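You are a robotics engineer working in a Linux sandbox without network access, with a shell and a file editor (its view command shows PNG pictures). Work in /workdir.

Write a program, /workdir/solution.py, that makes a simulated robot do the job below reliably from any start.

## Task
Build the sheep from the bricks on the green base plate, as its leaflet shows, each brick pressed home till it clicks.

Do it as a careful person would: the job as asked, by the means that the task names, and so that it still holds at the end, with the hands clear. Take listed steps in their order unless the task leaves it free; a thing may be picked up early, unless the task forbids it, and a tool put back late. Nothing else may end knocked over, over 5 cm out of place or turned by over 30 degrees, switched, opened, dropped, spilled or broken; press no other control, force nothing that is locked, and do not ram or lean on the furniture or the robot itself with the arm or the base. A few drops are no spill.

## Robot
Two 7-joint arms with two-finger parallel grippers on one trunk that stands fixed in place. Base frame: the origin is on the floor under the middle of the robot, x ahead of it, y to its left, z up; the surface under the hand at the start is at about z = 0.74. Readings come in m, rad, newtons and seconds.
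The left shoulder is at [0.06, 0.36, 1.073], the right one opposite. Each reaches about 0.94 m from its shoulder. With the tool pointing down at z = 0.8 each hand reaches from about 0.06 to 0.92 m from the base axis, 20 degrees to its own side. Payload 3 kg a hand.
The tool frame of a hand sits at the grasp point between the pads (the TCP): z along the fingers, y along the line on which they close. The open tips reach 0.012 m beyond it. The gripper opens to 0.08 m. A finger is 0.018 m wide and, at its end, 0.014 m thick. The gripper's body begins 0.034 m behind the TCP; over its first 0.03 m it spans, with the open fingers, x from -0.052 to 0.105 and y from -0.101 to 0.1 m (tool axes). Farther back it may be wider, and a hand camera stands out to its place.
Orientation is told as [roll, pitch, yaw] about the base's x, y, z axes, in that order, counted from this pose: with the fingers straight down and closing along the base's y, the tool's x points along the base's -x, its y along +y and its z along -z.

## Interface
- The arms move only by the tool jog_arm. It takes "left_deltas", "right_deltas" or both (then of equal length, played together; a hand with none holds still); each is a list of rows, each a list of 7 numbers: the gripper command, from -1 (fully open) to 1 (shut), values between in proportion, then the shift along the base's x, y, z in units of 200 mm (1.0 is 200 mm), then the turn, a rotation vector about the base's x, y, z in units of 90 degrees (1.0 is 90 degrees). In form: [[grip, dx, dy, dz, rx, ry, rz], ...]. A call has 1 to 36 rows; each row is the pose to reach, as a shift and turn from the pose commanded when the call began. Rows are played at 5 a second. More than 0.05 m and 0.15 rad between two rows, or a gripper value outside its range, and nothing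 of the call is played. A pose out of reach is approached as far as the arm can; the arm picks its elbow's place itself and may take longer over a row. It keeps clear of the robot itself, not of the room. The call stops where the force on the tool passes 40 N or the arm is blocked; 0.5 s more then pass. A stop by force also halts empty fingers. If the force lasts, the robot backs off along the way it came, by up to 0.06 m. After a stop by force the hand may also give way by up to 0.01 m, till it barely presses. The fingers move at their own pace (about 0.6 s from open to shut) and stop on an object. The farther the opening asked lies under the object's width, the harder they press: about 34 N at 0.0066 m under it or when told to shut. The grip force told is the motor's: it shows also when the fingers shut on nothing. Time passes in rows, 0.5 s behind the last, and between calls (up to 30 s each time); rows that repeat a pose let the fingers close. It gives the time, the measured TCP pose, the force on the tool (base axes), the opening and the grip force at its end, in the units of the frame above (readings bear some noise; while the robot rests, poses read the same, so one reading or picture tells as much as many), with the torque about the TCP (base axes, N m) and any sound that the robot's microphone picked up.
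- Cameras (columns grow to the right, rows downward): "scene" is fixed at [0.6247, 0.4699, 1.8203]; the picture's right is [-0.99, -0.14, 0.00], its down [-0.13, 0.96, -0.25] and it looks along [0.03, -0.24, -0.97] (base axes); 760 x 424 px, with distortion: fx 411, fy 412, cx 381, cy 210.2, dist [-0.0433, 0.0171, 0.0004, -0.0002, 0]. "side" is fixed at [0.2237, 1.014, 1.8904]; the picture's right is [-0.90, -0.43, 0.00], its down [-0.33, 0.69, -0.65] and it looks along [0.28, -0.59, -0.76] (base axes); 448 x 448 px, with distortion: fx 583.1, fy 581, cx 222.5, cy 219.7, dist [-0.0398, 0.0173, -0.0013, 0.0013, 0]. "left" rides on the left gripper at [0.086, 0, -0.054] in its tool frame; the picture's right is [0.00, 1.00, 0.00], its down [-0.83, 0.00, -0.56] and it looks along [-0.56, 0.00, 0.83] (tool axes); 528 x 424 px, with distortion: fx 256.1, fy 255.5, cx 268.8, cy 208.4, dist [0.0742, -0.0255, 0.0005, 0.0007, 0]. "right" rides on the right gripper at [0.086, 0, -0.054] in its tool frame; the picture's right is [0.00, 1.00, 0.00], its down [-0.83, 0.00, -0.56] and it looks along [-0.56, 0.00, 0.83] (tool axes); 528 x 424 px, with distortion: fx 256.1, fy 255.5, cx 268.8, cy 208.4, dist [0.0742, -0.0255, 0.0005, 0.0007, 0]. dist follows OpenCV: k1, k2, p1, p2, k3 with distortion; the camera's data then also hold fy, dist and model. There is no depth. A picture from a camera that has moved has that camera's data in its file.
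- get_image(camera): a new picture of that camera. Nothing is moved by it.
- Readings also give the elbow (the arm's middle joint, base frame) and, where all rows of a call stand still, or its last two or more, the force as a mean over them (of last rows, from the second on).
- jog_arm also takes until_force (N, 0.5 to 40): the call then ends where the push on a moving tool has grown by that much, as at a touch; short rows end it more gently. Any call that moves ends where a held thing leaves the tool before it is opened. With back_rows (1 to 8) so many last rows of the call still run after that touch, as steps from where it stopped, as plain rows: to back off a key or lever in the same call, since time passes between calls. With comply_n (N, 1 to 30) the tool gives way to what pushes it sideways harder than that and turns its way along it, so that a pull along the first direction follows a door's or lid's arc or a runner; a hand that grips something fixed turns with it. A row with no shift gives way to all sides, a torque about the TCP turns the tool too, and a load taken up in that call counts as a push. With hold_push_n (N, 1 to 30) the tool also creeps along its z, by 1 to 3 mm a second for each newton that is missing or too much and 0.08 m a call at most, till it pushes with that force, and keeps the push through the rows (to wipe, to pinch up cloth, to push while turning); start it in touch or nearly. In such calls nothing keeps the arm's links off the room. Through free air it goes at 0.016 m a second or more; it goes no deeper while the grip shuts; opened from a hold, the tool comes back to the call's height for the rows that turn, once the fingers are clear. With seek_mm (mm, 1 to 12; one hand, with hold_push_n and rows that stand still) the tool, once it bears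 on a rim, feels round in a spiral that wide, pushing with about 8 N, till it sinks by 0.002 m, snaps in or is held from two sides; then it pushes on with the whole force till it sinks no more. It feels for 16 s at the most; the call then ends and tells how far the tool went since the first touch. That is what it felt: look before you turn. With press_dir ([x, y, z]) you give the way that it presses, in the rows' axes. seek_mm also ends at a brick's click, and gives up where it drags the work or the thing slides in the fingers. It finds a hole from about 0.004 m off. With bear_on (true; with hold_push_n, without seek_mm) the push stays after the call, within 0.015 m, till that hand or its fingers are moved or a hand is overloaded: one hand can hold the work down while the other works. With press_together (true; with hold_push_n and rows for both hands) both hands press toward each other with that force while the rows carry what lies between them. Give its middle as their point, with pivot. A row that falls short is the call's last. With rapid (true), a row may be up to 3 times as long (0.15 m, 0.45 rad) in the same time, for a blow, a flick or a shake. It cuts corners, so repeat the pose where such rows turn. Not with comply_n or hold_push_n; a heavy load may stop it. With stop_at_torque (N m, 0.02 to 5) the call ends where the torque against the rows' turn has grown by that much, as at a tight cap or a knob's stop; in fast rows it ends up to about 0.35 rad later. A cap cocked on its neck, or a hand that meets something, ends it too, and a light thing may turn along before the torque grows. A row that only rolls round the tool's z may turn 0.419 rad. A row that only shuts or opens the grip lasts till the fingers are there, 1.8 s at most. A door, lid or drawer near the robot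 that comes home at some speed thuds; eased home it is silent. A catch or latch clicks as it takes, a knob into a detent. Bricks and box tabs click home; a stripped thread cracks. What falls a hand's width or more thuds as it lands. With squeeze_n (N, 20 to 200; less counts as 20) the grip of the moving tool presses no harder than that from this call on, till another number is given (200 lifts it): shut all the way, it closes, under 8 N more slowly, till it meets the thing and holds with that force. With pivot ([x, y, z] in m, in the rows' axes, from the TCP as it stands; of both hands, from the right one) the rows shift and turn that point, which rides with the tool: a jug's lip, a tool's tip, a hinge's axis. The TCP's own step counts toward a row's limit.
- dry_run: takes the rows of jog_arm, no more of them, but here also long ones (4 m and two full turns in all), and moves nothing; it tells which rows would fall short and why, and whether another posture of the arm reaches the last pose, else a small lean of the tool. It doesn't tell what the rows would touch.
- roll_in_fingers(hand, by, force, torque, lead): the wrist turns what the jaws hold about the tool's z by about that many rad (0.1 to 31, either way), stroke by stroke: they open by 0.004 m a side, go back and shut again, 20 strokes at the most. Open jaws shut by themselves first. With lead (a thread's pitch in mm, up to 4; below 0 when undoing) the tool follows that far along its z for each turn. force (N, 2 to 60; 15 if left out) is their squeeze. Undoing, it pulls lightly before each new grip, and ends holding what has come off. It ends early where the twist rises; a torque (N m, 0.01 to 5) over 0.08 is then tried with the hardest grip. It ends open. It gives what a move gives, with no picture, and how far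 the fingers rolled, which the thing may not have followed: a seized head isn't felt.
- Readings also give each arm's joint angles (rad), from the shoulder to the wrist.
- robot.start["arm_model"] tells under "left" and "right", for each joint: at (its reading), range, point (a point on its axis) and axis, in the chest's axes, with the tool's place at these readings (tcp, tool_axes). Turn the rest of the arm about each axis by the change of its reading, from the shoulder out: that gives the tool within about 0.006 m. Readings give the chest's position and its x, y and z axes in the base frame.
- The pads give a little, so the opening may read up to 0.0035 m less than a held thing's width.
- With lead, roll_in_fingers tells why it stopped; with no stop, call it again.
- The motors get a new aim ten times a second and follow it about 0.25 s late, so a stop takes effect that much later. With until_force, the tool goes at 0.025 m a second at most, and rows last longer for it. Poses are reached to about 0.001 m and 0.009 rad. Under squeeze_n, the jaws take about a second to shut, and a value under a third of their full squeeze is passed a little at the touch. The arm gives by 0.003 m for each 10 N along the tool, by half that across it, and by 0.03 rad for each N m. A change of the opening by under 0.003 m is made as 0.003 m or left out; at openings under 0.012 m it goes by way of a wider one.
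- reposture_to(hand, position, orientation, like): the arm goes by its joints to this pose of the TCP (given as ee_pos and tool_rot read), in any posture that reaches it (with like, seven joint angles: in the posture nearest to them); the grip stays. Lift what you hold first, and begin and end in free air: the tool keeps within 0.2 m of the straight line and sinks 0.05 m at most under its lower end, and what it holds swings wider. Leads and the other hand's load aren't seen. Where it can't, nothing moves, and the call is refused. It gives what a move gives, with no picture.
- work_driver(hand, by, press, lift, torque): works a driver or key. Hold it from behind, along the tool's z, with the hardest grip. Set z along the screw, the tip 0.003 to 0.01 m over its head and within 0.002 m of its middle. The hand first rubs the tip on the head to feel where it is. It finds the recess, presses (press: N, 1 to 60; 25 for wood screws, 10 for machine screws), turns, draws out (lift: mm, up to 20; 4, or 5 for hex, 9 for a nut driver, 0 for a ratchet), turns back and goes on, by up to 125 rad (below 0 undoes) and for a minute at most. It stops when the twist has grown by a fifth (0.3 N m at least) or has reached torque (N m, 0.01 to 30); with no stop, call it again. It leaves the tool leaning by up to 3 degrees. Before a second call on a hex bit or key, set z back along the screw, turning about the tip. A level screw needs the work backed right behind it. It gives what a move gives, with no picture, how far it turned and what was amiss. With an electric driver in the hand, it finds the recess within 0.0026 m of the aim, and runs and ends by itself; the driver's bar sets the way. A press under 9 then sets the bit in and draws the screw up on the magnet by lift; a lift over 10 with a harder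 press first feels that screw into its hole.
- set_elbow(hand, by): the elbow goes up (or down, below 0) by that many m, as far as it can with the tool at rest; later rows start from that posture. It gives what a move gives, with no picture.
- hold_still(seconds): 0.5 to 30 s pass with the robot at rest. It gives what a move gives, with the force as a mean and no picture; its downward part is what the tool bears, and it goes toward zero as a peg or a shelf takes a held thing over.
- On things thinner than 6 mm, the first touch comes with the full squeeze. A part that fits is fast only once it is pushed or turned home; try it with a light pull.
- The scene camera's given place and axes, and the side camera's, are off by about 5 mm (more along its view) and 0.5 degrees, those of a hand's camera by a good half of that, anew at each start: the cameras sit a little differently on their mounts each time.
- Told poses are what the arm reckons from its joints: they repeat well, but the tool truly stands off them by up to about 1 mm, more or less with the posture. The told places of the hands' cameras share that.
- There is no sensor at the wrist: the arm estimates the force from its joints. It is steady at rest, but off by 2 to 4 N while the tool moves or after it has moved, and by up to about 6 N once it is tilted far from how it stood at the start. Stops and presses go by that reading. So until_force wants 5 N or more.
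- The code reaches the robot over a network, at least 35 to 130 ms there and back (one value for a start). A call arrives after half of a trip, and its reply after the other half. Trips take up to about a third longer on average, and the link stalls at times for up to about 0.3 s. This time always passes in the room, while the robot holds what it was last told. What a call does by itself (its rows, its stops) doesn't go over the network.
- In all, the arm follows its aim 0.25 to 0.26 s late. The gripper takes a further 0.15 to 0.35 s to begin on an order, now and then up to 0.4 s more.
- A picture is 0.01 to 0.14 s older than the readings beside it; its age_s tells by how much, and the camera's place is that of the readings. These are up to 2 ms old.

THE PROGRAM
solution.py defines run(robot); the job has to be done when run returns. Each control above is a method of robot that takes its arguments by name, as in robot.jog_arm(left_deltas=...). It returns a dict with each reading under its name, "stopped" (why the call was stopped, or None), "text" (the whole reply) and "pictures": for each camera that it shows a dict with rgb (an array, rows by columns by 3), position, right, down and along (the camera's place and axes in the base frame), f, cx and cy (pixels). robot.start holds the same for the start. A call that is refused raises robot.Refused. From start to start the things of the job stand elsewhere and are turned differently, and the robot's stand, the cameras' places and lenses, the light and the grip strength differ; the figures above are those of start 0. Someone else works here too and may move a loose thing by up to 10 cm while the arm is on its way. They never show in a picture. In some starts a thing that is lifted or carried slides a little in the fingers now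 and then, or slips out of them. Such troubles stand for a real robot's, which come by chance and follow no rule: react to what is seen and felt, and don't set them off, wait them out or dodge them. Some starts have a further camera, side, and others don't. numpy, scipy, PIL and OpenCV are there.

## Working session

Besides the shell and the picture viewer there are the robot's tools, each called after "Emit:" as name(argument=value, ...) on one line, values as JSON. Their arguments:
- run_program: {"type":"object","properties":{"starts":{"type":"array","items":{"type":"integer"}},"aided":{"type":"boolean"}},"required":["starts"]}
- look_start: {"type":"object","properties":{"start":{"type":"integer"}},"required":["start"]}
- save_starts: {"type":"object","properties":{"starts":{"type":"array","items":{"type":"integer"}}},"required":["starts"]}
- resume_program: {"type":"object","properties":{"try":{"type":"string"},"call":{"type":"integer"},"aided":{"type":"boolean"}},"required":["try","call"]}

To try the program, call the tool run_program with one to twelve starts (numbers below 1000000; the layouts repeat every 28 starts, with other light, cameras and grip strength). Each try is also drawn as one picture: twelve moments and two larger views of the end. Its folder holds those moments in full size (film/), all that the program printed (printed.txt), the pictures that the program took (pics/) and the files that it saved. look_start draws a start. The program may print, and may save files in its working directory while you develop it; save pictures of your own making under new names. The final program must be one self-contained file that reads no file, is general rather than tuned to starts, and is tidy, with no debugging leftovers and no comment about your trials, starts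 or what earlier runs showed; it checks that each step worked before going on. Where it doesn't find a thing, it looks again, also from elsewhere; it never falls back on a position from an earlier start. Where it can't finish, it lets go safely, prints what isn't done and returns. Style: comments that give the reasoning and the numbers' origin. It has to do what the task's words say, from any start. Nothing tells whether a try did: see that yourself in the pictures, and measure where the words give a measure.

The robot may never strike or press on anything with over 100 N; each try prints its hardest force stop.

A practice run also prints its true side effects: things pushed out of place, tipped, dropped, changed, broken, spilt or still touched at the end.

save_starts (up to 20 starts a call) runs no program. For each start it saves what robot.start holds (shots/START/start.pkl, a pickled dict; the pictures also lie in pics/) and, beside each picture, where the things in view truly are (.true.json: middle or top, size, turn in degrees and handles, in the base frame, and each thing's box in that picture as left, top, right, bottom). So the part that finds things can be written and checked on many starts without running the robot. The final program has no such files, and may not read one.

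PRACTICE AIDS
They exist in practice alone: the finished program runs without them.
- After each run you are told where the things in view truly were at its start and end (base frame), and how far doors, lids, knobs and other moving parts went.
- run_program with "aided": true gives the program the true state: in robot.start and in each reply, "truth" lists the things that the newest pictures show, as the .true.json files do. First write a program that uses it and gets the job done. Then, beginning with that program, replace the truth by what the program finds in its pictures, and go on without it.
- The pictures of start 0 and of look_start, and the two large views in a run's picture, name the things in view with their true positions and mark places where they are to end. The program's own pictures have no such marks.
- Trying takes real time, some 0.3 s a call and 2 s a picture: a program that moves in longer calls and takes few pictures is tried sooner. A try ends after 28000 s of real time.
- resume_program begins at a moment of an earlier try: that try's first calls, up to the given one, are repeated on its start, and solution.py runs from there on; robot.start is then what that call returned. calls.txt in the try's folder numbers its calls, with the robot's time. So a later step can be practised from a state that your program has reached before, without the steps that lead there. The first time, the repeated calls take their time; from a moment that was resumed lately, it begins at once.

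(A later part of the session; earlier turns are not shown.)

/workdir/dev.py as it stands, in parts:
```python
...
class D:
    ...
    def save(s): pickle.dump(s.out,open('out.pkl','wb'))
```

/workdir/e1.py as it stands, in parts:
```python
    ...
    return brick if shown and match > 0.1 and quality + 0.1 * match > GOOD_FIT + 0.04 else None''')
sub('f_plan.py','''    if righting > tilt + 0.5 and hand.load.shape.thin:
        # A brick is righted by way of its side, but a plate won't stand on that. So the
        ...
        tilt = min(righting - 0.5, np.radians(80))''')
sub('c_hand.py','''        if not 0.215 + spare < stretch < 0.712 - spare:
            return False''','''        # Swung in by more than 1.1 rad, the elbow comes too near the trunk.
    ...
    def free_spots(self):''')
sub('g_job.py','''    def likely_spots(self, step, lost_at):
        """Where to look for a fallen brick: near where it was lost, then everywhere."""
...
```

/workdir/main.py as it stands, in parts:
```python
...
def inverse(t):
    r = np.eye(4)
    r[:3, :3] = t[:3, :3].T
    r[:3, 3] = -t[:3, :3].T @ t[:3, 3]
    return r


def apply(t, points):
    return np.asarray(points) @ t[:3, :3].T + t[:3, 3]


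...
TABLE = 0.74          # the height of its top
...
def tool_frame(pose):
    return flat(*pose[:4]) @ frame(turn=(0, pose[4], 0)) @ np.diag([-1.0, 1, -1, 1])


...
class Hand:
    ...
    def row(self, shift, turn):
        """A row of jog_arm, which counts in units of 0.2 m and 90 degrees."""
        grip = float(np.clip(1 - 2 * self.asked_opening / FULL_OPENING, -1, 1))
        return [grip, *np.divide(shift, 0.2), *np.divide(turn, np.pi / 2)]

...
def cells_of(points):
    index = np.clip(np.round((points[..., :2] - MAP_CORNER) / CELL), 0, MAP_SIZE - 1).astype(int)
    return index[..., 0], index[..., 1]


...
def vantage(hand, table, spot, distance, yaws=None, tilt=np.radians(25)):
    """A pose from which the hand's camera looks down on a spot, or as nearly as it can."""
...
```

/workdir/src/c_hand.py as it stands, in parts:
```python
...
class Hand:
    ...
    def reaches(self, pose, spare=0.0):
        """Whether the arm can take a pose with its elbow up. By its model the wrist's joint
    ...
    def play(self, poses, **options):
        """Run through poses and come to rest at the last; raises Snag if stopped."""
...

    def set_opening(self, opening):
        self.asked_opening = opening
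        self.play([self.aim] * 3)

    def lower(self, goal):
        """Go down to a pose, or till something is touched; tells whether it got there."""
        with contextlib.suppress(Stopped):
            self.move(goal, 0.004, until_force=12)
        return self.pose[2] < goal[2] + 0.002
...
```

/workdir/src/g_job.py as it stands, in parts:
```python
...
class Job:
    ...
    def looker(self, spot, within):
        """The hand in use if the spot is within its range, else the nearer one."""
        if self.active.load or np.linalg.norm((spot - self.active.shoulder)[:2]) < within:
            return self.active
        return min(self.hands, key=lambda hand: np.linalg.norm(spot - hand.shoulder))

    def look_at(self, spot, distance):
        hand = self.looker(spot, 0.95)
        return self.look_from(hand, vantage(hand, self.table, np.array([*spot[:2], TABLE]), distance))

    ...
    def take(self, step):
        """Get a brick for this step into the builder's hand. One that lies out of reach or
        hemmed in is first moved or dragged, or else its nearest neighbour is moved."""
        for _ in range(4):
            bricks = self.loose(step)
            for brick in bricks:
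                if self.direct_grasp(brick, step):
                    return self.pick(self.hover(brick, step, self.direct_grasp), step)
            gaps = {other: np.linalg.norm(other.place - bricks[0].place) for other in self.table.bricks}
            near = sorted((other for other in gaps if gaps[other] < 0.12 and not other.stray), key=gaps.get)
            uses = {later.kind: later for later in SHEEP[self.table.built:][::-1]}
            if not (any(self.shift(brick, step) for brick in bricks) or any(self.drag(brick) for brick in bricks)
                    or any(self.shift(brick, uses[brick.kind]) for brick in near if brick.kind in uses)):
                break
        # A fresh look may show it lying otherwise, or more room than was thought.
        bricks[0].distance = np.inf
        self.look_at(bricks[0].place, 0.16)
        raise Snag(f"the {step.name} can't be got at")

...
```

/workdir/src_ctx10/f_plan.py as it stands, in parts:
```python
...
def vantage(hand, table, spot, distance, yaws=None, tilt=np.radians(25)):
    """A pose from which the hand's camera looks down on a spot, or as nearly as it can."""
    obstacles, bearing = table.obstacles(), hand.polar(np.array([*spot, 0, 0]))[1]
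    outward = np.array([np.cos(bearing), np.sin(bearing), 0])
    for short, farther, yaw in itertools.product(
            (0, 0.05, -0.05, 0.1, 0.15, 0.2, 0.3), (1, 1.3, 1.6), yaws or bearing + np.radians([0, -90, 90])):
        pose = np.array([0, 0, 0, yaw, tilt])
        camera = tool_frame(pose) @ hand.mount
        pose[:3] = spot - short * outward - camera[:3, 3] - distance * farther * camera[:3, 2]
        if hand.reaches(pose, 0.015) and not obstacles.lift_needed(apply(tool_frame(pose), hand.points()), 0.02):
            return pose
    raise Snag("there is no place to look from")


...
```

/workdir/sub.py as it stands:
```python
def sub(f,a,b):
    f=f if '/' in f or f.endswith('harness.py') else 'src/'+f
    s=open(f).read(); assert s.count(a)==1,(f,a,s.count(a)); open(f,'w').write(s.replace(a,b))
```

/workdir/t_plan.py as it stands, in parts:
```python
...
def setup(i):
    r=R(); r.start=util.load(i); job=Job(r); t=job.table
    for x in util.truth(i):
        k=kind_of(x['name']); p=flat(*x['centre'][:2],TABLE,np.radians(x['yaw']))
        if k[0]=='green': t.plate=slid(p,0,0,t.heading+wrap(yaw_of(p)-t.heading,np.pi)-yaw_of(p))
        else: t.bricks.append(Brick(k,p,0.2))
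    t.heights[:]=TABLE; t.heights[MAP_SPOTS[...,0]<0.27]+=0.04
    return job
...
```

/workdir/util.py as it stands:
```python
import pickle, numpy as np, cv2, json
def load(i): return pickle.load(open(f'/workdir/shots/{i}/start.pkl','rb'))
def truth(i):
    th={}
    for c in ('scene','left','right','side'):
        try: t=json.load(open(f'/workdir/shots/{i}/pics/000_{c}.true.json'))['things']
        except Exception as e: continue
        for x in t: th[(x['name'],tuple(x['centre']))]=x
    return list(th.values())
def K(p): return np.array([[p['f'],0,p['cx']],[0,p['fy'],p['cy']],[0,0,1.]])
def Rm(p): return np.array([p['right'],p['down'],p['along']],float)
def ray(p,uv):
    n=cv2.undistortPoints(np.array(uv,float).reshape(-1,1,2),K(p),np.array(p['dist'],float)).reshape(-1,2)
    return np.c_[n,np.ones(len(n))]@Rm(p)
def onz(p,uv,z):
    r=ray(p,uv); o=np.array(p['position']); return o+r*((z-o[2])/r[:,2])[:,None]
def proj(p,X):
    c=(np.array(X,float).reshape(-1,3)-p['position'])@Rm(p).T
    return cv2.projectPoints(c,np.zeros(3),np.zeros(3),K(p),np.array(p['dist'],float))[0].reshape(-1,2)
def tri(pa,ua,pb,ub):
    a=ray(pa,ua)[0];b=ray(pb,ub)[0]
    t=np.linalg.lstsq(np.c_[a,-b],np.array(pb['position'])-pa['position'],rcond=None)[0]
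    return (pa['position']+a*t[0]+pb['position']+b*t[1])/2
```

```bash
cd /workdir && cat harness.py; grep -n "=====" runs/038_start184/log.txt | tail -3; awk '/===== 14/{f=1} f' runs/038_start184/log.txt | head -40 | cut -c1-220
```

```text
# ======== dev harness (never in the final file) ========
import pickle, time, traceback
np.set_printoptions(suppress=True, linewidth=250, precision=4)
LOG = None; SPY = None; JOB = None
def trace(*a):
    if LOG: print(f'[{SPY.ncall} v{SPY.npic}]', *a, file=LOG, flush=True)
def six(t): return ' '.join(f'{v*1000:.2f}' for v in t[:3,3])+' | '+' '.join(f'{v*1000:.0f}' for v in rotvec(t))
def trace_hand(h, tag, home=None):
    trace(tag, 'off', ((h.pose-h.aim)*1000).round(1), 'to home', None if home is None else ((h.pose-h.unwound(home))*1000).round(2), 'F', h.force, 'o', h.opening, h.sounds)
def trace_table(t):
    bad=[]
    if SPY and SPY.truth:
        for b in t.bricks:
            x=min(SPY.truth,key=lambda x:np.linalg.norm(x['centre'][:2]-b.place[:2]))
            d=np.linalg.norm(x['centre'][:2]-b.place[:2])
            if d<0.03 and (kind_of(x['name'])!=b.kind or d>0.004): bad.append((b.kind,kind_of(x['name']),float(round(d,3)),float(round(b.distance,2))))
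    trace('table', len(t.bricks), 'far', sum(b.distance>0.3 for b in t.bricks), 'doubt', sum(b.doubtful for b in t.bricks), 'plate', None if t.plate is None else t.plate[:2,3].round(3), bad or '')
def truth_rel(step):
    if not SPY.truth: return ''
    p=[x for x in SPY.truth if 'base plate' in x['name']]; b=[x for x in SPY.truth if kind_of(x['name'])==step.kind]
    if not p or not b: return ''
    P=flat(*p[0]['centre'][:2],TABLE,JOB.table.heading+wrap(np.radians(p[0]['yaw'])-JOB.table.heading,np.pi)); s=(P@step.seat)
    x=min(b,key=lambda x:np.linalg.norm(x['centre']-s[:3,3])); r=apply(inverse(s),x['centre'])-(0,0,(step.shape.height+0.004)/2)
    return f"TRUE {(r*1000).round(0)} tilt {x['tilt']}"
class Spy:
    def __init__(s, robot):
        s.robot, s.start, s.Refused = robot, robot.start, robot.Refused
        s.truth = robot.start.get('truth'); s.npic = 0; s.ncall = 0
    def __getattr__(s, name):
        def call(**kw):
            r = getattr(s.robot, name)(**kw); s.ncall += 1
            if name == 'get_image':
                s.npic += 1; s.truth = r.get('truth')
                pickle.dump(dict(pic=r['pictures'][kw['camera']], truth=r.get('truth'), **getattr(s, 'meta', {})), open(f'v{s.npic:03d}.pkl', 'wb'))
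            if name not in ('get_image','dry_run'):
                for h in ('left','right'):
                    if h+'_deltas' in kw or kw.get('hand')==h: print(s.ncall,name[:3],h[0],r[h+'_ee_pos'],r[h+'_tool_rot'],r[h+'_joint angles'],r[h+'_elbow'],file=JLOG,flush=True)
            if r.get('stopped') or r.get('heard'): trace('reply', r.get('stopped'), r.get('heard'))
            return r
        return call
_look = Hand.look
def look(s):
    s.robot.meta = dict(tool=s.tool, mount=s.mount, opening=s.opening, side=s.side, held=s.held, load=SHEEP.index(s.load) if s.load else None, plate=JOB.table.plate, built=JOB.table.built)
    return _look(s)
Hand.look = look
_init = Job.__init__
def init(s, robot):
    global JOB; JOB = s; _init(s, robot)
Job.__init__ = init
_prepare = Job.prepare
def prepare(s):
    _prepare(s); t=s.table
    pickle.dump(dict(clear=t.clear,heights=t.heights,plate=t.plate,bricks=[(b.kind,b.pose,b.distance,b.doubtful) for b in t.bricks]),open('table.pkl','wb'))
    if ONLY_PREPARE: raise KeyboardInterrupt
Job.prepare = prepare
NAMES={'two-by-two brick':'2x2 brick','two-by-three brick':'2x3 brick','two-by-four brick':'2x4 brick','one-by-two brick':'1x2 brick','two-by-two sloped brick':'slope','round brick':'round brick','two-by-two building plate':'2x2 plate','two-by-four building plate':'2x4 plate','two-by-six building plate':'2x6 plate','one-by-four building plate':'1x4 plate','base plate':'10x6 base plate'}
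def kind_of(n):
    c,r=n.split(' ',1); return (c,NAMES.get(r))
def truth_near(brick):
    b=[x for x in SPY.truth or [] if kind_of(x['name'])==brick.kind]
    if not b: return ''
    x=min(b,key=lambda x:np.linalg.norm(x['centre']-brick.place)); return f"TRUE off {((brick.place-x['centre'])*1000).round(0)} tilt {x['tilt']} mine {np.degrees(np.arccos(np.clip(brick.pose[2,2],-1,1))):.0f}"
_fallen_brick = fallen_brick
def fallen_brick(views, table, kind, spot):
    if SPY:
        pickle.dump(dict(views=list(range(SPY.npic-len(views)+1,SPY.npic+1)),kind=kind,spot=spot,plate=table.plate,built=table.built,clear=table.clear,top=table.top,heights=table.heights,bricks=[(b.kind,b.pose,b.distance,b.doubtful) for b in table.bricks]),open(f'fall{SPY.npic:03d}.pkl','wb'))
    if STOP_AT_FALL: raise KeyboardInterrupt
    return _fallen_brick(views, table, kind, spot)
STOP_AT_FALL = FALSE_NEGATIVE = False
ONLY_PREPARE = False
TRIES = 12
_run = run
def run(robot):
    global LOG, SPY, JLOG; JLOG=open('joints.txt','w'); LOG = open('log.txt','w'); SPY = Spy(robot); t0=time.time()
    try: _run(SPY)
    except KeyboardInterrupt: pass
    except Exception: trace(traceback.format_exc()); print(traceback.format_exc()[-300:])
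    trace('END', JOB.table.built, 'real', round(time.time()-t0), 'cpu', round(time.process_time()))
368:[566 v104] ===== 14 yellow round brick
373:[577 v107] ===== 14 yellow round brick
378:[587 v110] ===== 14 yellow round brick
[477 v77] ===== 14 yellow round brick
[480 v78] table 1 far 1 doubt 0 plate [0.538 0.224] 
[480 v78] SNAG the yellow round brick can't be got at
[483 v79] table 1 far 1 doubt 0 plate [0.538 0.224] 
[486 v80] table 1 far 1 doubt 0 plate [0.538 0.224] 
[486 v80] ===== 14 yellow round brick
[490 v81] table 1 far 1 doubt 0 plate [0.538 0.223] 
[490 v81] SNAG the yellow round brick can't be got at
[493 v82] table 1 far 1 doubt 0 plate [0.538 0.223] 
[496 v83] table 1 far 1 doubt 0 plate [0.538 0.223] 
[496 v83] ===== 14 yellow round brick
[500 v84] table 1 far 1 doubt 0 plate [0.538 0.224] 
[500 v84] SNAG the yellow round brick can't be got at
[503 v85] table 1 far 1 doubt 0 plate [0.538 0.224] 
[506 v86] table 1 far 1 doubt 0 plate [0.538 0.224] 
[506 v86] ===== 14 yellow round brick
[510 v87] table 1 far 1 doubt 0 plate [0.538 0.224] 
[510 v87] SNAG the yellow round brick can't be got at
[513 v88] table 1 far 1 doubt 0 plate [0.538 0.224] 
[516 v89] table 1 far 1 doubt 0 plate [0.538 0.224] 
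[516 v89] ===== 14 yellow round brick
[520 v90] table 1 far 1 doubt 0 plate [0.538 0.223] 
[520 v90] SNAG the yellow round brick can't be got at
[523 v91] table 1 far 1 doubt 0 plate [0.538 0.223] 
[526 v92] table 1 far 1 doubt 0 plate [0.538 0.223] 
[526 v92] ===== 14 yellow round brick
[530 v93] table 1 far 1 doubt 0 plate [0.538 0.223] 
[530 v93] SNAG the yellow round brick can't be got at
[533 v94] table 1 far 1 doubt 0 plate [0.538 0.223] 
[536 v95] table 1 far 1 doubt 0 plate [0.538 0.223] 
[536 v95] ===== 14 yellow round brick
[540 v96] table 1 far 1 doubt 0 plate [0.538 0.223] 
[540 v96] SNAG the yellow round brick can't be got at
[543 v97] table 1 far 1 doubt 0 plate [0.538 0.223] 
[546 v98] table 1 far 1 doubt 0 plate [0.538 0.223] 
[546 v98] ===== 14 yellow round brick
[550 v99] table 1 far 1 doubt 0 plate [0.537 0.223] 
[550 v99] SNAG the yellow round brick can't be got at
[553 v100] table 1 far 1 doubt 0 plate [0.537 0.223] 
[556 v101] table 1 far 1 doubt 0 plate [0.537 0.223] 
```

```bash
cd /workdir && head -30 runs/038_start184/log.txt | cut -c1-200; cat > t_184.py <<'E'
from main import *
import pickle,sys
from PIL import Image
d=pickle.load(open('runs/038_start184/table.pkl','rb'))
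for b in d['bricks']: print(b[0],b[1][:2,3].round(3),round(b[2],3),b[3])
h=d['heights']-TABLE
im=np.clip(h*1500,0,255).astype(np.uint8); im=np.dstack([im,im,im]); im[d['clear'],1]=120
for b in d['bricks']:
    c=cells_of(b[1][:3,3]); im[c[0]-1:c[0]+2,c[1]-1:c[1]+2]=(255,0,0)
im=cv2.resize(im[::-1,::-1],None,fx=2.5,fy=2.5,interpolation=cv2.INTER_NEAREST)
ims=[pickle.load(open(f'runs/038_start184/v{k:03d}.pkl','rb'))['pic']['rgb'] for k in (78,2)]
W=im.shape[1]; row=np.hstack(ims); out=np.zeros((im.shape[0]+row.shape[0],max(W,row.shape[1]),3),np.uint8); out[:im.shape[0],:W]=im; out[im.shape[0]:,:row.shape[1]]=row
Image.fromarray(out).save('o_184.png')
E
python t_184.py
```

```text
[5 v1] table 5 far 5 doubt 0 plate None [(('black', 'slope'), ('black', '2x2 brick'), 0.002, 0.46)]
[7 v2] table 5 far 5 doubt 0 plate None 
[12 v3] table 8 far 8 doubt 0 plate None 
[14 v4] table 12 far 12 doubt 0 plate None 
[16 v5] table 15 far 15 doubt 0 plate None 
[18 v6] table 15 far 15 doubt 0 plate [0.538 0.22 ] 
[20 v7] table 15 far 15 doubt 0 plate [0.538 0.22 ] 
[22 v8] table 15 far 15 doubt 0 plate [0.538 0.22 ] 
[25 v9] table 15 far 15 doubt 0 plate [0.538 0.22 ] 
[29 v10] table 15 far 13 doubt 0 plate [0.537 0.221] 
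[32 v11] table 15 far 10 doubt 0 plate [0.537 0.221] 
[35 v12] table 15 far 7 doubt 0 plate [0.537 0.221] 
[37 v13] table 15 far 3 doubt 0 plate [0.537 0.221] 
[39 v14] table 15 far 1 doubt 0 plate [0.537 0.221] 
[41 v15] table 15 far 1 doubt 0 plate [0.537 0.221] 
[41 v15] ===== 0 black 2x2 brick
[44 v16] plate 0.8 0.0 0.92 0.0
[44 v16] levelled 0.05 0.05 -0.00 | 1 5 -0
[44 v16] pick black 2x2 brick left [ 0.851  0.369  0.758 -0.048  0.   ] opening 0.039
[48 v17] table 15 far 1 doubt 1 plate [0.536 0.221] 
[48 v17] hover 0.84 True
[52 v17] shut off [ 0.   0.2  0.7 -3.  -2. ] to home None F [-1.1 -0.6  3.5] o 0.0307 []
[52 v17] lay down [ 0.813  0.42   0.759 -0.056 -0.002] 
[56 v17] laid off [ 0.  -0.2  0.2 -0.  -0. ] to home None F [ 0.8 -0.1  0.1] o 0.0307 []
[58 v17] pick black 2x2 brick left [ 0.82   0.42   0.759 -0.056 -0.   ] opening 0.039
[61 v18] table 15 far 1 doubt 1 plate [0.536 0.221] 
[61 v18] hover 0.84 True
[65 v18] shut off [ 0.2  0.1  0.   5.  -2. ] to home None F [0.4 0.4 0.3] o 0.0308 []
[70 v19] held 0.56 slid 0.55 0.7 swivel 0.56 -1.40 0.00 0.70 | -0 30 0
[70 v19] plate 0.82 0.0 0.95 0.0
('yellow', 'round brick') [ 0.861 -0.13 ] 0.489 True
('white', '1x2 brick') [0.705 0.635] 0.22 False
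('white', '2x4 brick') [0.529 0.504] 0.223 False
('black', '1x4 plate') [0.542 0.432] 0.219 False
('white', '2x4 plate') [0.632 0.45 ] 0.238 False
('white', 'slope') [0.773 0.507] 0.224 False
('white', '2x4 brick') [0.861 0.492] 0.225 False
('white', '2x6 plate') [0.737 0.38 ] 0.242 False
('black', '2x2 brick') [0.858 0.369] 0.241 False
('red', '2x2 plate') [0.784 0.188] 0.22 False
('white', '2x2 brick') [0.765 0.119] 0.22 False
('black', 'slope') [0.738 0.047] 0.222 False
('black', '2x3 brick') [ 0.772 -0.04 ] 0.23 False
('black', '2x2 brick') [ 0.784 -0.12 ] 0.261 False
('white', '2x4 brick') [ 0.695 -0.126] 0.254 False
```

View /workdir/o_184.png

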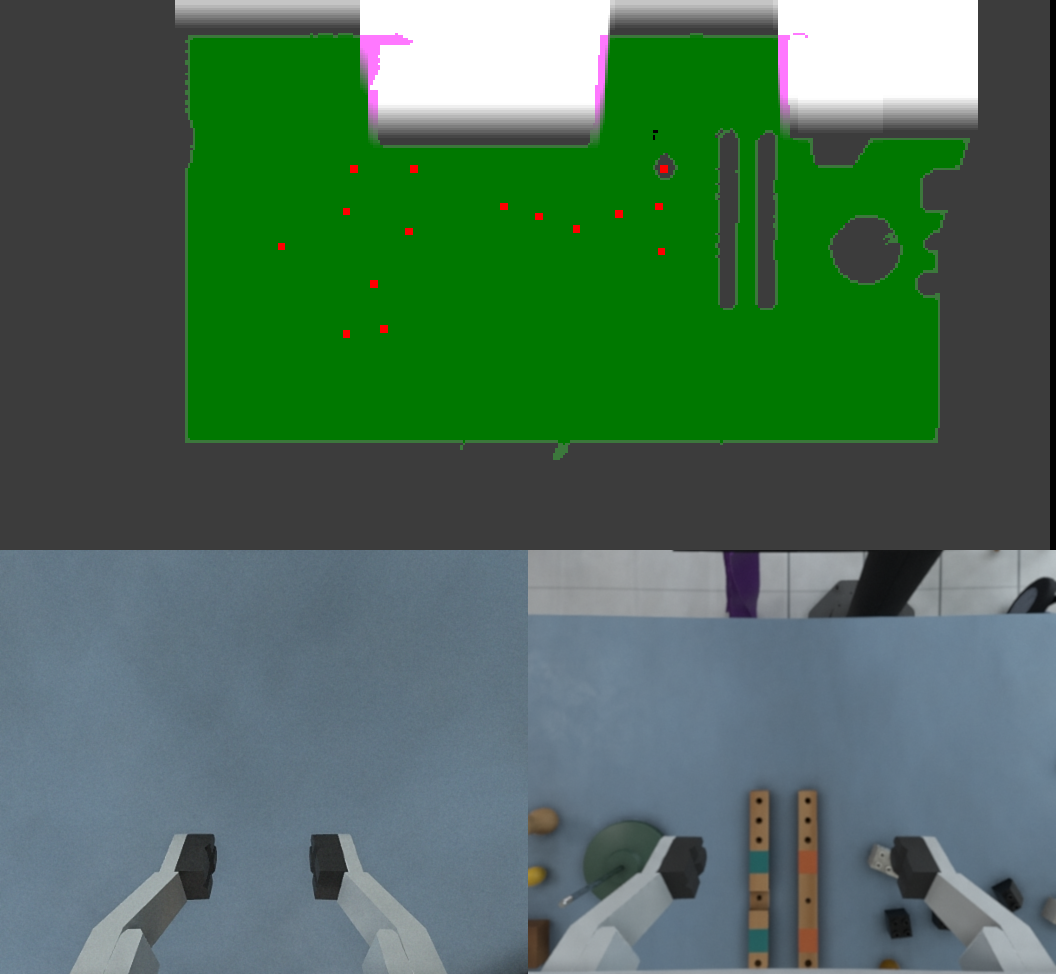

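```bash
cd /workdir && cat > t_van.py <<'E'
from t_plan import *
job=setup(0); t=job.table; t.bricks=[]; t.plate=None
h=job.hands[0]
for dist in (0.15,0.22,0.3,0.42):
    out=[]
    for r in np.arange(0.6,1.0,0.04):
        for bear in (-0.55,):
            spot=np.array([*(h.shoulder[:2]+r*np.array([np.cos(bear),np.sin(bear)])),TABLE])
            try:
                p=vantage(h,t,spot,dist); cam=tool_frame(p)@h.mount; l=apply(inverse(cam),spot)
                out.append(f'{r:.2f}:d{np.linalg.norm(l):.2f} px({256*l[0]/l[2]:.0f},{256*l[1]/l[2]:.0f})')
            except Snag: out.append(f'{r:.2f}:none')
    print(dist,*out)
E
python t_van.py 2>&1 | tail -5; tail -5 t_plan.py
```

```text
0.15 0.60:d0.15 px(0,0) 0.64:d0.15 px(-0,0) 0.68:d0.15 px(-0,0) 0.72:d0.15 px(0,0) 0.76:d0.15 px(0,0) 0.80:d0.16 px(85,0) 0.84:d0.18 px(171,0) 0.88:d0.21 px(256,0) 0.92:d0.21 px(256,0) 0.96:d0.25 px(341,0)
0.22 0.60:d0.22 px(-0,0) 0.64:d0.22 px(-0,0) 0.68:d0.22 px(0,0) 0.72:d0.22 px(-0,0) 0.76:d0.22 px(0,0) 0.80:d0.23 px(58,0) 0.84:d0.24 px(116,0) 0.88:d0.27 px(174,0) 0.92:d0.27 px(174,0) 0.96:d0.30 px(232,0)
0.3 0.60:d0.30 px(-0,0) 0.64:d0.30 px(-0,0) 0.68:d0.30 px(-0,0) 0.72:d0.30 px(0,0) 0.76:d0.30 px(0,0) 0.80:d0.30 px(43,0) 0.84:d0.32 px(85,0) 0.88:d0.34 px(128,0) 0.92:d0.34 px(128,0) 0.96:d0.36 px(171,0)
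0.42 0.60:d0.42 px(-0,0) 0.64:d0.42 px(-0,0) 0.68:d0.42 px(-0,0) 0.72:d0.42 px(-0,0) 0.76:d0.42 px(30,0) 0.80:d0.42 px(30,0) 0.84:d0.43 px(61,0) 0.88:d0.45 px(91,0) 0.92:d0.47 px(122,0) 0.96:d0.55 px(-0,162)
        if n==14: out.append(f'Y{np.degrees(g.pose[4]):.0f}')
    return out+[f'top {max(hi):.2f}']
if __name__=='__main__':
  for i in (map(int,sys.argv[1:]) if sys.argv[1:] else range(28)):
    t0=time.time(); print(i,*sim(setup(i)),f'{time.time()-t0:.1f}s',flush=True)
```

```bash
cd /workdir && grep -n "" runs/038_start179/log.txt | awk -F'[][ ]' '{ if ($2+0>=355 && $2+0<=420) print }' | cut -c1-230; grep -E "^(36[0-9]|37[0-2]) " runs/038_start179/joints.txt | cut -c1-200; sed -n 366,372p runs/038_start179/calls.txt | cut -c1-300
```

```text
280:[355 v80] touch off [ 0.6 -0.1  1.  -4.  -0. ] to home [ 0.59 -0.14  3.   -3.68  0.  ] F [-2.2 -1.   3.4] o 0.0306 []
281:[356 v80] press off [ 1.7 -0.2  3.8 -3.  -0. ] to home [ 0.59 -0.14  2.8  -2.68  0.  ] F [-2.3 -0.4  9.4] o 0.0306 []
282:[357 v80] press off [ 2.7 -0.4  6.6 -4.  -0. ] to home [ 0.49 -0.14  2.6  -3.68  0.  ] F [-3.  -1.7 16.5] o 0.0306 []
283:[358 v80] reply None click
284:[358 v80] press off [ 3.7 -0.4  6.8 -3.  -0. ] to home [ 0.29 -0.24 -0.2  -2.68  0.  ] F [ 1.7 -1.  16.4] o 0.0306 ['click']
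285:[359 v80] eased off [ 0.2 -0.1  0.4  1.  -0. ] to home [ 0.49 -0.34 -0.1  -1.68  0.  ] F [-2.2 -0.4  3.4] o 0.0306 ['click']
286:[362 v81] confirm 0.0 TRUE [1. 0. 0.] tilt 0
287:[362 v81] plate 0.61 0.0 0.93 0.0
288:[362 v81] ===== 9 red 2x2 plate
289:[362 v81] pick red 2x2 plate left [ 0.701 -0.078  0.753 -1.755  0.   ] opening 0.039
290:[365 v82] table 6 far 0 doubt 0 plate [0.5   0.293] 
291:[365 v82] hover 0.77 True
292:[369 v82] reply stopped in row 1 (left hand): the force on the tool passed its limit at 40 N (the readings are from after the stop); the commanded pose is now the measured one None
293:[369 v82] SNAG the left arm stopped: stopped in row 1 (left hand): the force on the tool passed its limit at 40 N (the readings are from after the stop); the commanded pose is now the measured one
294:[372 v83] table 5 far 0 doubt 0 plate [0.5   0.293] 
295:[375 v84] table 5 far 0 doubt 0 plate [0.5   0.293] 
296:[375 v84] ===== 9 red 2x2 plate
297:[382 v85] table 5 far 0 doubt 0 plate [0.499 0.292] 
298:[384 v86] table 5 far 0 doubt 0 plate [0.499 0.292] 
299:[389 v87] table 5 far 0 doubt 0 plate [0.499 0.292] 
300:[391 v88] table 5 far 0 doubt 0 plate [0.499 0.292] 
301:[393 v89] table 5 far 0 doubt 0 plate [0.499 0.292] 
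302:[395 v90] table 5 far 0 doubt 0 plate [0.499 0.292] 
303:[397 v91] table 5 far 0 doubt 0 plate [0.499 0.292] 
304:[399 v92] table 5 far 0 doubt 0 plate [0.499 0.292] 
305:[405 v93] table 5 far 0 doubt 0 plate [0.499 0.292] 
306:[407 v94] table 5 far 0 doubt 0 plate [0.499 0.292] 
307:[412 v95] table 5 far 0 doubt 0 plate [0.499 0.292] 
308:[414 v96] table 5 far 0 doubt 0 plate [0.499 0.292] 
309:[416 v97] table 5 far 0 doubt 0 plate [0.499 0.292] 
310:[418 v98] table 5 far 0 doubt 0 plate [0.499 0.292] 
311:[420 v99] table 5 far 0 doubt 0 plate [0.499 0.292] 
360 jog l [0.4992, 0.2927, 0.8222] [0.009, 0.0, -1.579] [-0.124, 0.229, 0.246, 2.581, -0.169, 0.337, -1.306] [0.2111, 0.3591, 1.3631]
361 jog l [0.4995, 0.2926, 0.8624] [0.009, 0.0, -1.579] [-0.152, 0.105, 0.291, 2.592, -0.072, 0.442, -1.375] [0.1741, 0.3528, 1.379]
363 jog l [0.7022, -0.0788, 0.8102] [0.003, 0.0, -1.754] [0.421, 1.117, 0.311, 1.021, -0.325, 1.045, -1.026] [0.34, 0.2067, 1.1409]
364 jog l [0.7016, -0.0788, 0.8025] [0.002, 0.0, -1.754] [0.422, 1.129, 0.309, 1.018, -0.326, 1.037, -1.026] [0.3411, 0.2061, 1.1371]
366 jog l [0.7012, -0.0783, 0.7873] [0.002, 0.0, -1.754] [0.426, 1.157, 0.304, 1.005, -0.33, 1.021, -1.026] [0.342, 0.2051, 1.128]
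367 jog l [0.7012, -0.0783, 0.7873] [0.002, 0.0, -1.754] [0.426, 1.157, 0.304, 1.005, -0.33, 1.019, -1.026] [0.342, 0.2051, 1.128]
368 jog l [0.7014, -0.0791, 0.7533] [0.002, 0.0, -1.754] [0.44, 1.236, 0.293, 0.946, -0.333, 0.998, -1.03] [0.3431, 0.2, 1.1021]
369 jog l [0.7016, -0.0791, 0.7534] [0.002, 0.0, -1.754] [0.44, 1.236, 0.293, 0.946, -0.333, 0.997, -1.03] [0.3431, 0.2, 1.1021]
370 jog l [0.7009, -0.0791, 0.7874] [0.002, 0.0, -1.754] [0.428, 1.159, 0.302, 1.002, -0.326, 1.023, -1.026] [0.3419, 0.204, 1.1281]
371 jog l [0.6544, -0.0573, 0.9525] [-0.007, 0.433, -2.173] [0.557, 0.728, 0.22, 1.33, -0.613, 1.232, -1.197] [0.2799, 0.202, 1.255]
366 468.9 s jog_arm
367 470.6 s jog_arm
368 473.2 s jog_arm
369 474.1 s jog_arm
370 475.2 s jog_arm
371 478.4 s jog_arm
372 478.4 s get_image
```

```bash
cd /workdir && cat > t_179.py <<'E'
from main import *
import pickle
from PIL import Image
ims=[]
for k in (82,83):
    d=pickle.load(open(f'runs/038_start179/v{k:03d}.pkl','rb')); ims.append(cv2.resize(d['pic']['rgb'],None,fx=1.4,fy=1.4))
    for x in d['truth']:
        if 'red' in x['name'] or 'three' in x['name']: print(k,x['name'],np.round(x['centre'],4),x['yaw'],x['tilt'])
Image.fromarray(np.hstack(ims)).save('o_179.png')
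for k in range(84,104):
    d=pickle.load(open(f'runs/038_start179/v{k:03d}.pkl','rb'))
    print(k,[(x['name'][:9],np.round(x['centre'],3).tolist(),x['tilt']) for x in d['truth'] if 'red' in x['name'] or 'three' in x['name']])
E
python t_179.py; cat runs/038_start179/printed.txt | cut -c1-200 | head -30
```

```text
82 red two-by-two building plate [ 0.701 -0.078  0.745] 169.0 0
82 black two-by-three brick [ 0.864 -0.045  0.752] -28.0 0
83 red two-by-two building plate [ 0.657 -0.054  0.946] 146.0 25
83 black two-by-three brick [ 0.864 -0.045  0.752] -28.0 0
84 [('red two-b', [0.504, 0.291, 0.946], 25), ('black two', [0.864, -0.045, 0.752], 0)]
85 [('red two-b', [0.417, 0.58, 1.042], 1), ('black two', [0.864, -0.045, 0.752], 0)]
86 [('red two-b', [0.417, 0.58, 1.043], 1), ('black two', [0.864, -0.045, 0.752], 0)]
87 [('red two-b', [0.474, 0.593, 1.044], 34), ('black two', [0.864, -0.045, 0.752], 0)]
88 [('red two-b', [0.577, 0.594, 1.043], 15), ('black two', [0.864, -0.045, 0.752], 0)]
89 [('red two-b', [0.577, 0.324, 1.043], 15), ('black two', [0.864, -0.045, 0.752], 0)]
90 [('red two-b', [0.475, 0.324, 1.045], 34), ('black two', [0.864, -0.045, 0.752], 0)]
91 [('red two-b', [0.475, 0.054, 1.044], 34), ('black two', [0.864, -0.045, 0.752], 0)]
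92 [('red two-b', [0.577, 0.054, 1.043], 15), ('black two', [0.864, -0.045, 0.752], 0)]
93 [('red two-b', [0.417, 0.58, 1.042], 1), ('black two', [0.864, -0.045, 0.752], 0)]
94 [('red two-b', [0.417, 0.58, 1.042], 1), ('black two', [0.864, -0.045, 0.752], 0)]
95 [('red two-b', [0.575, 0.66, 1.044], 35), ('black two', [0.864, -0.045, 0.752], 0)]
96 [('red two-b', [0.676, 0.66, 1.043], 15), ('black two', [0.864, -0.045, 0.752], 0)]
97 [('red two-b', [0.677, 0.36, 1.043], 15), ('black two', [0.864, -0.045, 0.752], 0)]
98 [('red two-b', [0.574, 0.36, 1.044], 34), ('black two', [0.864, -0.045, 0.752], 0)]
99 [('red two-b', [0.574, 0.06, 1.044], 34), ('black two', [0.864, -0.045, 0.752], 0)]
100 [('red two-b', [0.677, 0.06, 1.043], 15), ('black two', [0.864, -0.045, 0.752], 0)]
101 [('red two-b', [0.703, 0.556, 0.797], 25), ('black two', [0.864, -0.045, 0.752], 0)]
102 [('red two-b', [0.665, 0.362, 0.798], 25), ('black two', [0.864, -0.045, 0.752], 0)]
103 [('red two-b', [0.467, 0.007, 0.798], 25), ('black two', [0.864, -0.045, 0.752], 0)]
Trying again: the black 2x2 brick has missed its studs.
Trying again: the white slope has missed its studs.
Trying again: the white slope has missed its studs.
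Trying again: the white 2x4 plate has missed its studs.
Trying again: the white 2x4 plate has missed its studs.
Trying again: the white 2x4 plate has missed its studs.
Trying again: the white 2x4 plate has missed its studs.
Starting afresh: the left arm stopped: stopped in row 1 (left hand): the force on the tool passed its limit at 40 N (the readings are from after the stop); the commanded pose is now the measured one.
Starting afresh: the red 2x2 plate isn't standing anywhere.
Starting afresh: the red 2x2 plate had to be let go leaning.
Starting afresh: the red 2x2 plate had to be let go leaning.
Starting afresh: the black 2x3 brick isn't standing anywhere.
Trying again: the black slope has missed its studs.
The sheep is built.
```

View /workdir/o_179.png

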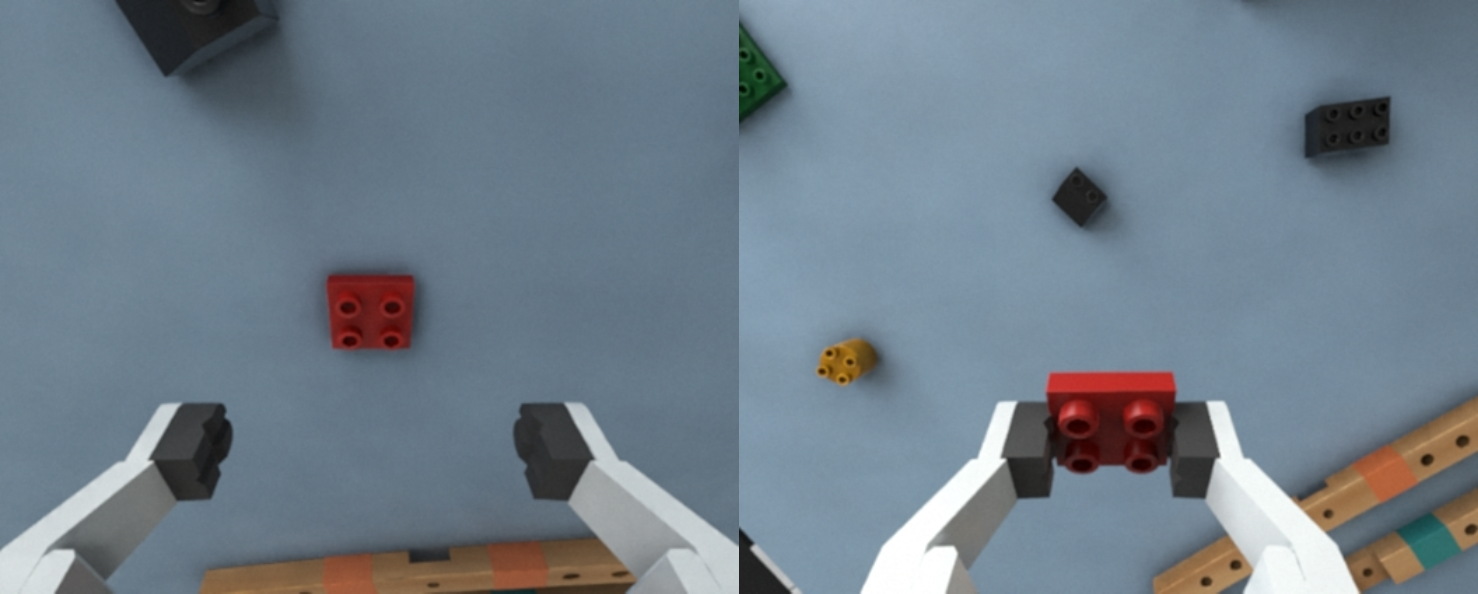

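```bash
cd /workdir && for f in runs/038_start179 runs/038_start172; do grep -n -B5 -A4 "passed its limit" $f/log.txt | cut -c1-170 | sed 's/stopped in row \(.\).*limit/STOP row \1/' ; echo; done | head -70
```

```text
81-[120 v32] over 0.0,0.0 off [-0.  0.  0.  0.  4.] to home [ 0.03 -0.38  5.4  -0.46  4.  ] F [-1.  -1.3  1.1] o 0.0306 ['click']
82-[121 v32] touch off [ 0.1 -0.2  1.5  0.   4. ] to home [ 0.13 -0.18  3.5  -0.46  4.  ] F [-1.5 -0.9  4.3] o 0.0306 []
83-[122 v32] press off [ 1.  -0.4  4.2  0.  -0. ] to home [ 0.03 -0.18  3.2  -0.46 -0.  ] F [-0.1 -0.3 10.1] o 0.0306 []
84-[123 v32] press off [ 1.7 -0.6  7.1 -0.   0. ] to home [ 0.03 -0.08  3.1  -0.46  0.  ] F [ 0.  -1.9 16.9] o 0.0306 []
85-[124 v32] press off [ 2.5 -0.6  9.6  0.  -1. ] to home [ 0.13 -0.08  2.6  -0.45 -1.  ] F [-2.4 -1.9 23.9] o 0.0306 []
86:[125 v32] reply STOP row 2 at 40 N (the readings are from after the stop); the commanded pose is now the meas
87-[126 v32] eased off [ 0.  -0.1  0.3  2.  -0. ] to home [-0.27  0.22  0.1   1.55 -1.  ] F [-1.  -0.5 -0.1] o 0.0306 ['click']
88-[129 v33] confirm 0.0 TRUE [0. 1. 0.] tilt 0
89-[129 v33] plate 0.68 0.0 0.95 0.0
90-[129 v33] ===== 3 white 2x4 brick
--
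287-[362 v81] plate 0.61 0.0 0.93 0.0
288-[362 v81] ===== 9 red 2x2 plate
289-[362 v81] pick red 2x2 plate left [ 0.701 -0.078  0.753 -1.755  0.   ] opening 0.039
290-[365 v82] table 6 far 0 doubt 0 plate [0.5   0.293] 
291-[365 v82] hover 0.77 True
292:[369 v82] reply STOP row 1 at 40 N (the readings are from after the stop); the commanded pose is now the mea
293:[369 v82] SNAG the left arm stopped: STOP row 1 at 40 N (the readings are from after the stop); the commande
294-[372 v83] table 5 far 0 doubt 0 plate [0.5   0.293] 
295-[375 v84] table 5 far 0 doubt 0 plate [0.5   0.293] 
296-[375 v84] ===== 9 red 2x2 plate
297-[382 v85] table 5 far 0 doubt 0 plate [0.499 0.292] 
--
479-[778 v180] press off [ 0.9 -0.6  5.8  1.  -2. ] to home [-0.61 -0.66  4.8   0.95 -2.  ] F [-1.9 -0.4 12.2] o 0.0 []
480-[779 v180] reply None click
481-[779 v180] press off [ 2.1 -0.8  8.7  1.  -0. ] to home [-0.81 -0.96  4.7   0.94 -0.  ] F [-1.2 -0.5 18.3] o 0.0 ['click']
482-[780 v180] press off [ 3.1 -0.8 11.5  1.   0. ] to home [-1.11 -1.06  4.5   0.94  0.  ] F [ 0.3  0.1 25.8] o 0.0 ['click']
483-[781 v180] press off [ 3.9 -1.  14.3  1.   0. ] to home [-1.21 -1.26  4.4   0.94  0.  ] F [ 1.1 -0.6 29.5] o 0.0 ['click']
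484:[782 v180] reply STOP row 2 at 40 N (the readings are from after the stop); the commanded pose is now the me
485-[783 v180] eased off [ 0.2 -0.1  0.3 -0.   6. ] to home [-1.41 -0.46  0.9  -1.08  4.  ] F [-1.  -0.3  2.8] o 0.0001 ['click', 'click']
486-[783 v180] tamp True TRUE [3. 1. 9.] tilt 0
487-[785 v181] confirm 0.07 TRUE [ 0. -0.  0.] tilt 0
488-[785 v181] plate 0.62 0.0 0.92 0.0

90-[130 v31] over 0.0,0.0 off [ 0.2 -0.2  0.2 -4.  -2. ] to home [ 0.21 -0.17  5.6  -3.87 -2.  ] F [1.3 0.6 1.4] o 0.031 ['click']
91-[131 v31] touch off [-0.1 -0.3  1.2 -3.  -2. ] to home [-0.09 -0.27  3.2  -2.87 -2.  ] F [0.5 0.2 3.3] o 0.031 []
92-[132 v31] press off [ 0.8 -0.7  4.  -4.  -2. ] to home [-0.09 -0.27  3.   -3.87 -2.  ] F [ 0.4 -0.7  7.9] o 0.031 []
93-[133 v31] press off [ 1.7 -1.   6.8 -2.  -2. ] to home [-0.09 -0.27  2.8  -1.87 -2.  ] F [ 0.3  0.7 14.4] o 0.031 []
94-[134 v31] press off [ 2.6 -1.6  9.3 -2.   0. ] to home [-0.09 -0.37  2.3  -1.89 -0.  ] F [ 1.3  1.7 18.9] o 0.031 []
95:[135 v31] reply STOP row 2 at 40 N (the readings are from after the stop); the commanded pose is now the meas
96-[136 v31] eased off [ 0.  -0.1  0.3 -0.   2. ] to home [ 0.71 -0.07 -0.2  -3.89 -0.  ] F [0.7 1.  1. ] o 0.031 ['click']
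97-[139 v32] confirm 0.0 TRUE [-0. -0.  0.] tilt 0
98-[139 v32] plate 0.82 0.0 0.95 0.0
99-[139 v32] ===== 4 white 2x4 brick
```

```bash
cd /workdir && cp -r src src_ctx11 && python - <<'E'
from sub import sub
sub('c_hand.py','''    def set_opening(self, opening):
        self.asked_opening = opening
        self.play([self.aim] * 3)
''','''    def set_opening(self, opening):
        """Open or shut the jaws. A jolt can stop them halfway; they are then told again."""
        self.asked_opening = opening
        for _ in range(3):
            with contextlib.suppress(Stopped):
                self.play([self.aim] * 3)
                break
''')
sub('f_plan.py','''    """A pose from which the hand's camera looks down on a spot, or as nearly as it can."""
''','''    """A pose from which the hand's camera looks down on a spot, or as nearly as it can.
    With the hand upright it looks 34 degrees ahead, and so sees farther than it reaches."""
''')
sub('f_plan.py','''    for short, farther, yaw in itertools.product(
            (0, 0.05, -0.05, 0.1, 0.15, 0.2, 0.3), (1, 1.3, 1.6), yaws or bearing + np.radians([0, -90, 90])):
        pose = np.array([0, 0, 0, yaw, tilt])
''','''    aims = [(short, tilt) for short in (0, 0.05, -0.05)] + [(short, 0) for short in np.arange(0, 0.31, 0.05)]
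    for (short, lean), farther, yaw in itertools.product(
            aims, (1, 1.3, 1.6), yaws or bearing + np.radians([0, -90, 90])):
        pose = np.array([0, 0, 0, yaw, lean])
''')
sub('g_job.py','''        hand = self.looker(spot, 0.95)
''','''        # A hand can look straight down on what lies within 0.8 m of its shoulder.
        hand = self.looker(spot, 0.8)
''')
sub('g_job.py','''        self.look_at(bricks[0].place, 0.16)
''','''        for distance in (0.22, 0.16):
            self.look_at(bricks[0].place, distance)
''')
E
./build.sh; python t_van.py
```

```text
0.15 0.60:d0.15 px(0,0) 0.64:d0.15 px(-0,0) 0.68:d0.15 px(-0,0) 0.72:d0.15 px(0,0) 0.76:d0.15 px(0,0) 0.80:d0.16 px(85,0) 0.84:d0.23 px(-0,47) 0.88:d0.27 px(-0,40) 0.92:d0.31 px(-0,72) 0.96:d0.35 px(-0,98)
0.22 0.60:d0.22 px(-0,0) 0.64:d0.22 px(-0,0) 0.68:d0.22 px(0,0) 0.72:d0.22 px(-0,0) 0.76:d0.22 px(0,0) 0.80:d0.23 px(58,0) 0.84:d0.29 px(-0,0) 0.88:d0.35 px(-0,0) 0.92:d0.38 px(-0,28) 0.96:d0.42 px(-0,52)
0.3 0.60:d0.30 px(-0,0) 0.64:d0.30 px(-0,0) 0.68:d0.30 px(-0,0) 0.72:d0.30 px(0,0) 0.76:d0.30 px(0,0) 0.80:d0.30 px(43,0) 0.84:d0.30 px(-0,0) 0.88:d0.39 px(-0,0) 0.92:d0.48 px(-0,0) 0.96:d0.51 px(-0,21)
0.42 0.60:d0.42 px(-0,0) 0.64:d0.42 px(-0,0) 0.68:d0.42 px(-0,0) 0.72:d0.42 px(-0,0) 0.76:d0.42 px(30,0) 0.80:d0.42 px(30,0) 0.84:d0.42 px(-0,0) 0.88:d0.42 px(-0,0) 0.92:d0.55 px(-0,0) 0.96:d0.67 px(-0,0)
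```

```bash
cd /workdir && cp src_ctx11/f_plan.py src/f_plan.py && python - <<'E'
from sub import sub
sub('f_plan.py','''    for short, farther, yaw in itertools.product(
            (0, 0.05, -0.05, 0.1, 0.15, 0.2, 0.3), (1, 1.3, 1.6), yaws or bearing + np.radians([0, -90, 90])):
''','''    # Turned outward, the camera gets 0.1 m farther than the hand.
    yaws = yaws or bearing + np.radians([0, -90, 90, -135, 135, 180])
    for short, farther, yaw in itertools.product((0, 0.05, -0.05, 0.1, 0.15, 0.2, 0.3), (1, 1.3, 1.6), yaws):
''')
E
./build.sh; sed -i 's/px({256/y{np.degrees(p[3]-bear):.0f} px({256/' t_van.py; python t_van.py
```

```text
0.15 0.60:d0.15 y0 px(0,0) 0.64:d0.15 y0 px(-0,0) 0.68:d0.15 y-90 px(-0,0) 0.72:d0.15 y-90 px(0,0) 0.76:d0.15 y-90 px(0,0) 0.80:d0.15 y-135 px(0,0) 0.84:d0.15 y-135 px(-0,0) 0.88:d0.15 y180 px(-0,0) 0.92:d0.15 y180 px(0,-89) 0.96:d0.17 y180 px(0,-188)
0.22 0.60:d0.22 y0 px(-0,0) 0.64:d0.22 y0 px(-0,0) 0.68:d0.22 y-90 px(0,0) 0.72:d0.22 y-90 px(-0,0) 0.76:d0.22 y-90 px(0,0) 0.80:d0.22 y-135 px(-0,0) 0.84:d0.22 y-135 px(-0,0) 0.88:d0.22 y180 px(-0,0) 0.92:d0.22 y180 px(0,-60) 0.96:d0.23 y180 px(0,-124)
0.3 0.60:d0.30 y0 px(-0,0) 0.64:d0.30 y0 px(-0,0) 0.68:d0.30 y-90 px(-0,0) 0.72:d0.30 y-90 px(0,0) 0.76:d0.30 y-90 px(0,0) 0.80:d0.30 y-135 px(-0,0) 0.84:d0.30 y-135 px(-0,0) 0.88:d0.30 y-135 px(31,-30) 0.92:d0.30 y180 px(0,-43) 0.96:d0.30 y180 px(0,-89)
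0.42 0.60:d0.42 y0 px(-0,0) 0.64:d0.42 y0 px(-0,0) 0.68:d0.42 y-90 px(-0,0) 0.72:d0.42 y-90 px(-0,0) 0.76:d0.42 y-135 px(-0,0) 0.80:d0.42 y-135 px(-0,0) 0.84:d0.42 y-135 px(22,-22) 0.88:d0.41 y180 px(0,-31) 0.92:d0.42 y180 px(0,-63) 0.96:d0.43 y-135 px(67,-66)
```

```bash
cd /workdir && python - <<'E'
from sub import sub
sub('g_job.py','''        # A hand can look straight down on what lies within 0.8 m of its shoulder.
''','''        # Beyond 0.8 m from its shoulder, a hand must stretch and twist to look down.
''')
E
./build.sh; cat digest.py | head -40
```

```text
# one-line-per-event digest of runs: digest.py 025
import sys,glob,re
for d in sorted(glob.glob(f'runs/{sys.argv[1]}*'),key=lambda d:int(d.split('start')[1])):
    L=open(d+'/log.txt').read().splitlines(); step=''; ev=[]; overs=0; first=0; n=0
    for l in L:
        m=l.split('] ',1)[-1]
        if m.startswith('====='): step=m.split()[1]
        if m.startswith('over'): overs+=1
        if m.startswith('confirm'): n+=1
        if m.startswith('SNAG'): ev.append(f'{step}:{m[5:].replace("the ","").replace("arm stopped: ","")[:46]}@{l[1:].split()[0]}')
        if m.startswith('found'): ev.append('found('+('stray ' if 'True' in m else '')+m.split('TRUE')[-1].strip()[-16:].split(']')[-1].strip()+')')
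        if m.startswith('tamp'): ev.append(f'{step}:tamp'+m.split()[1][0])
        if m.startswith('caught') and float(m.split()[1])>0.5: ev.append(f'{step}:caught')
        if m.startswith('untangle'): ev.append('untangle')
        if m.startswith('#####'): ev.append('\n   '+m[6:40] if 'drop' in m else m[6:60])
        if 'Error' in l: ev.append('CRASH '+l[:80])
    print(d[9:],L[-1].split('] ')[-1],L[-1].split()[0][1:],'calls; presses',overs,'/',n,'|','; '.join(ev))
```

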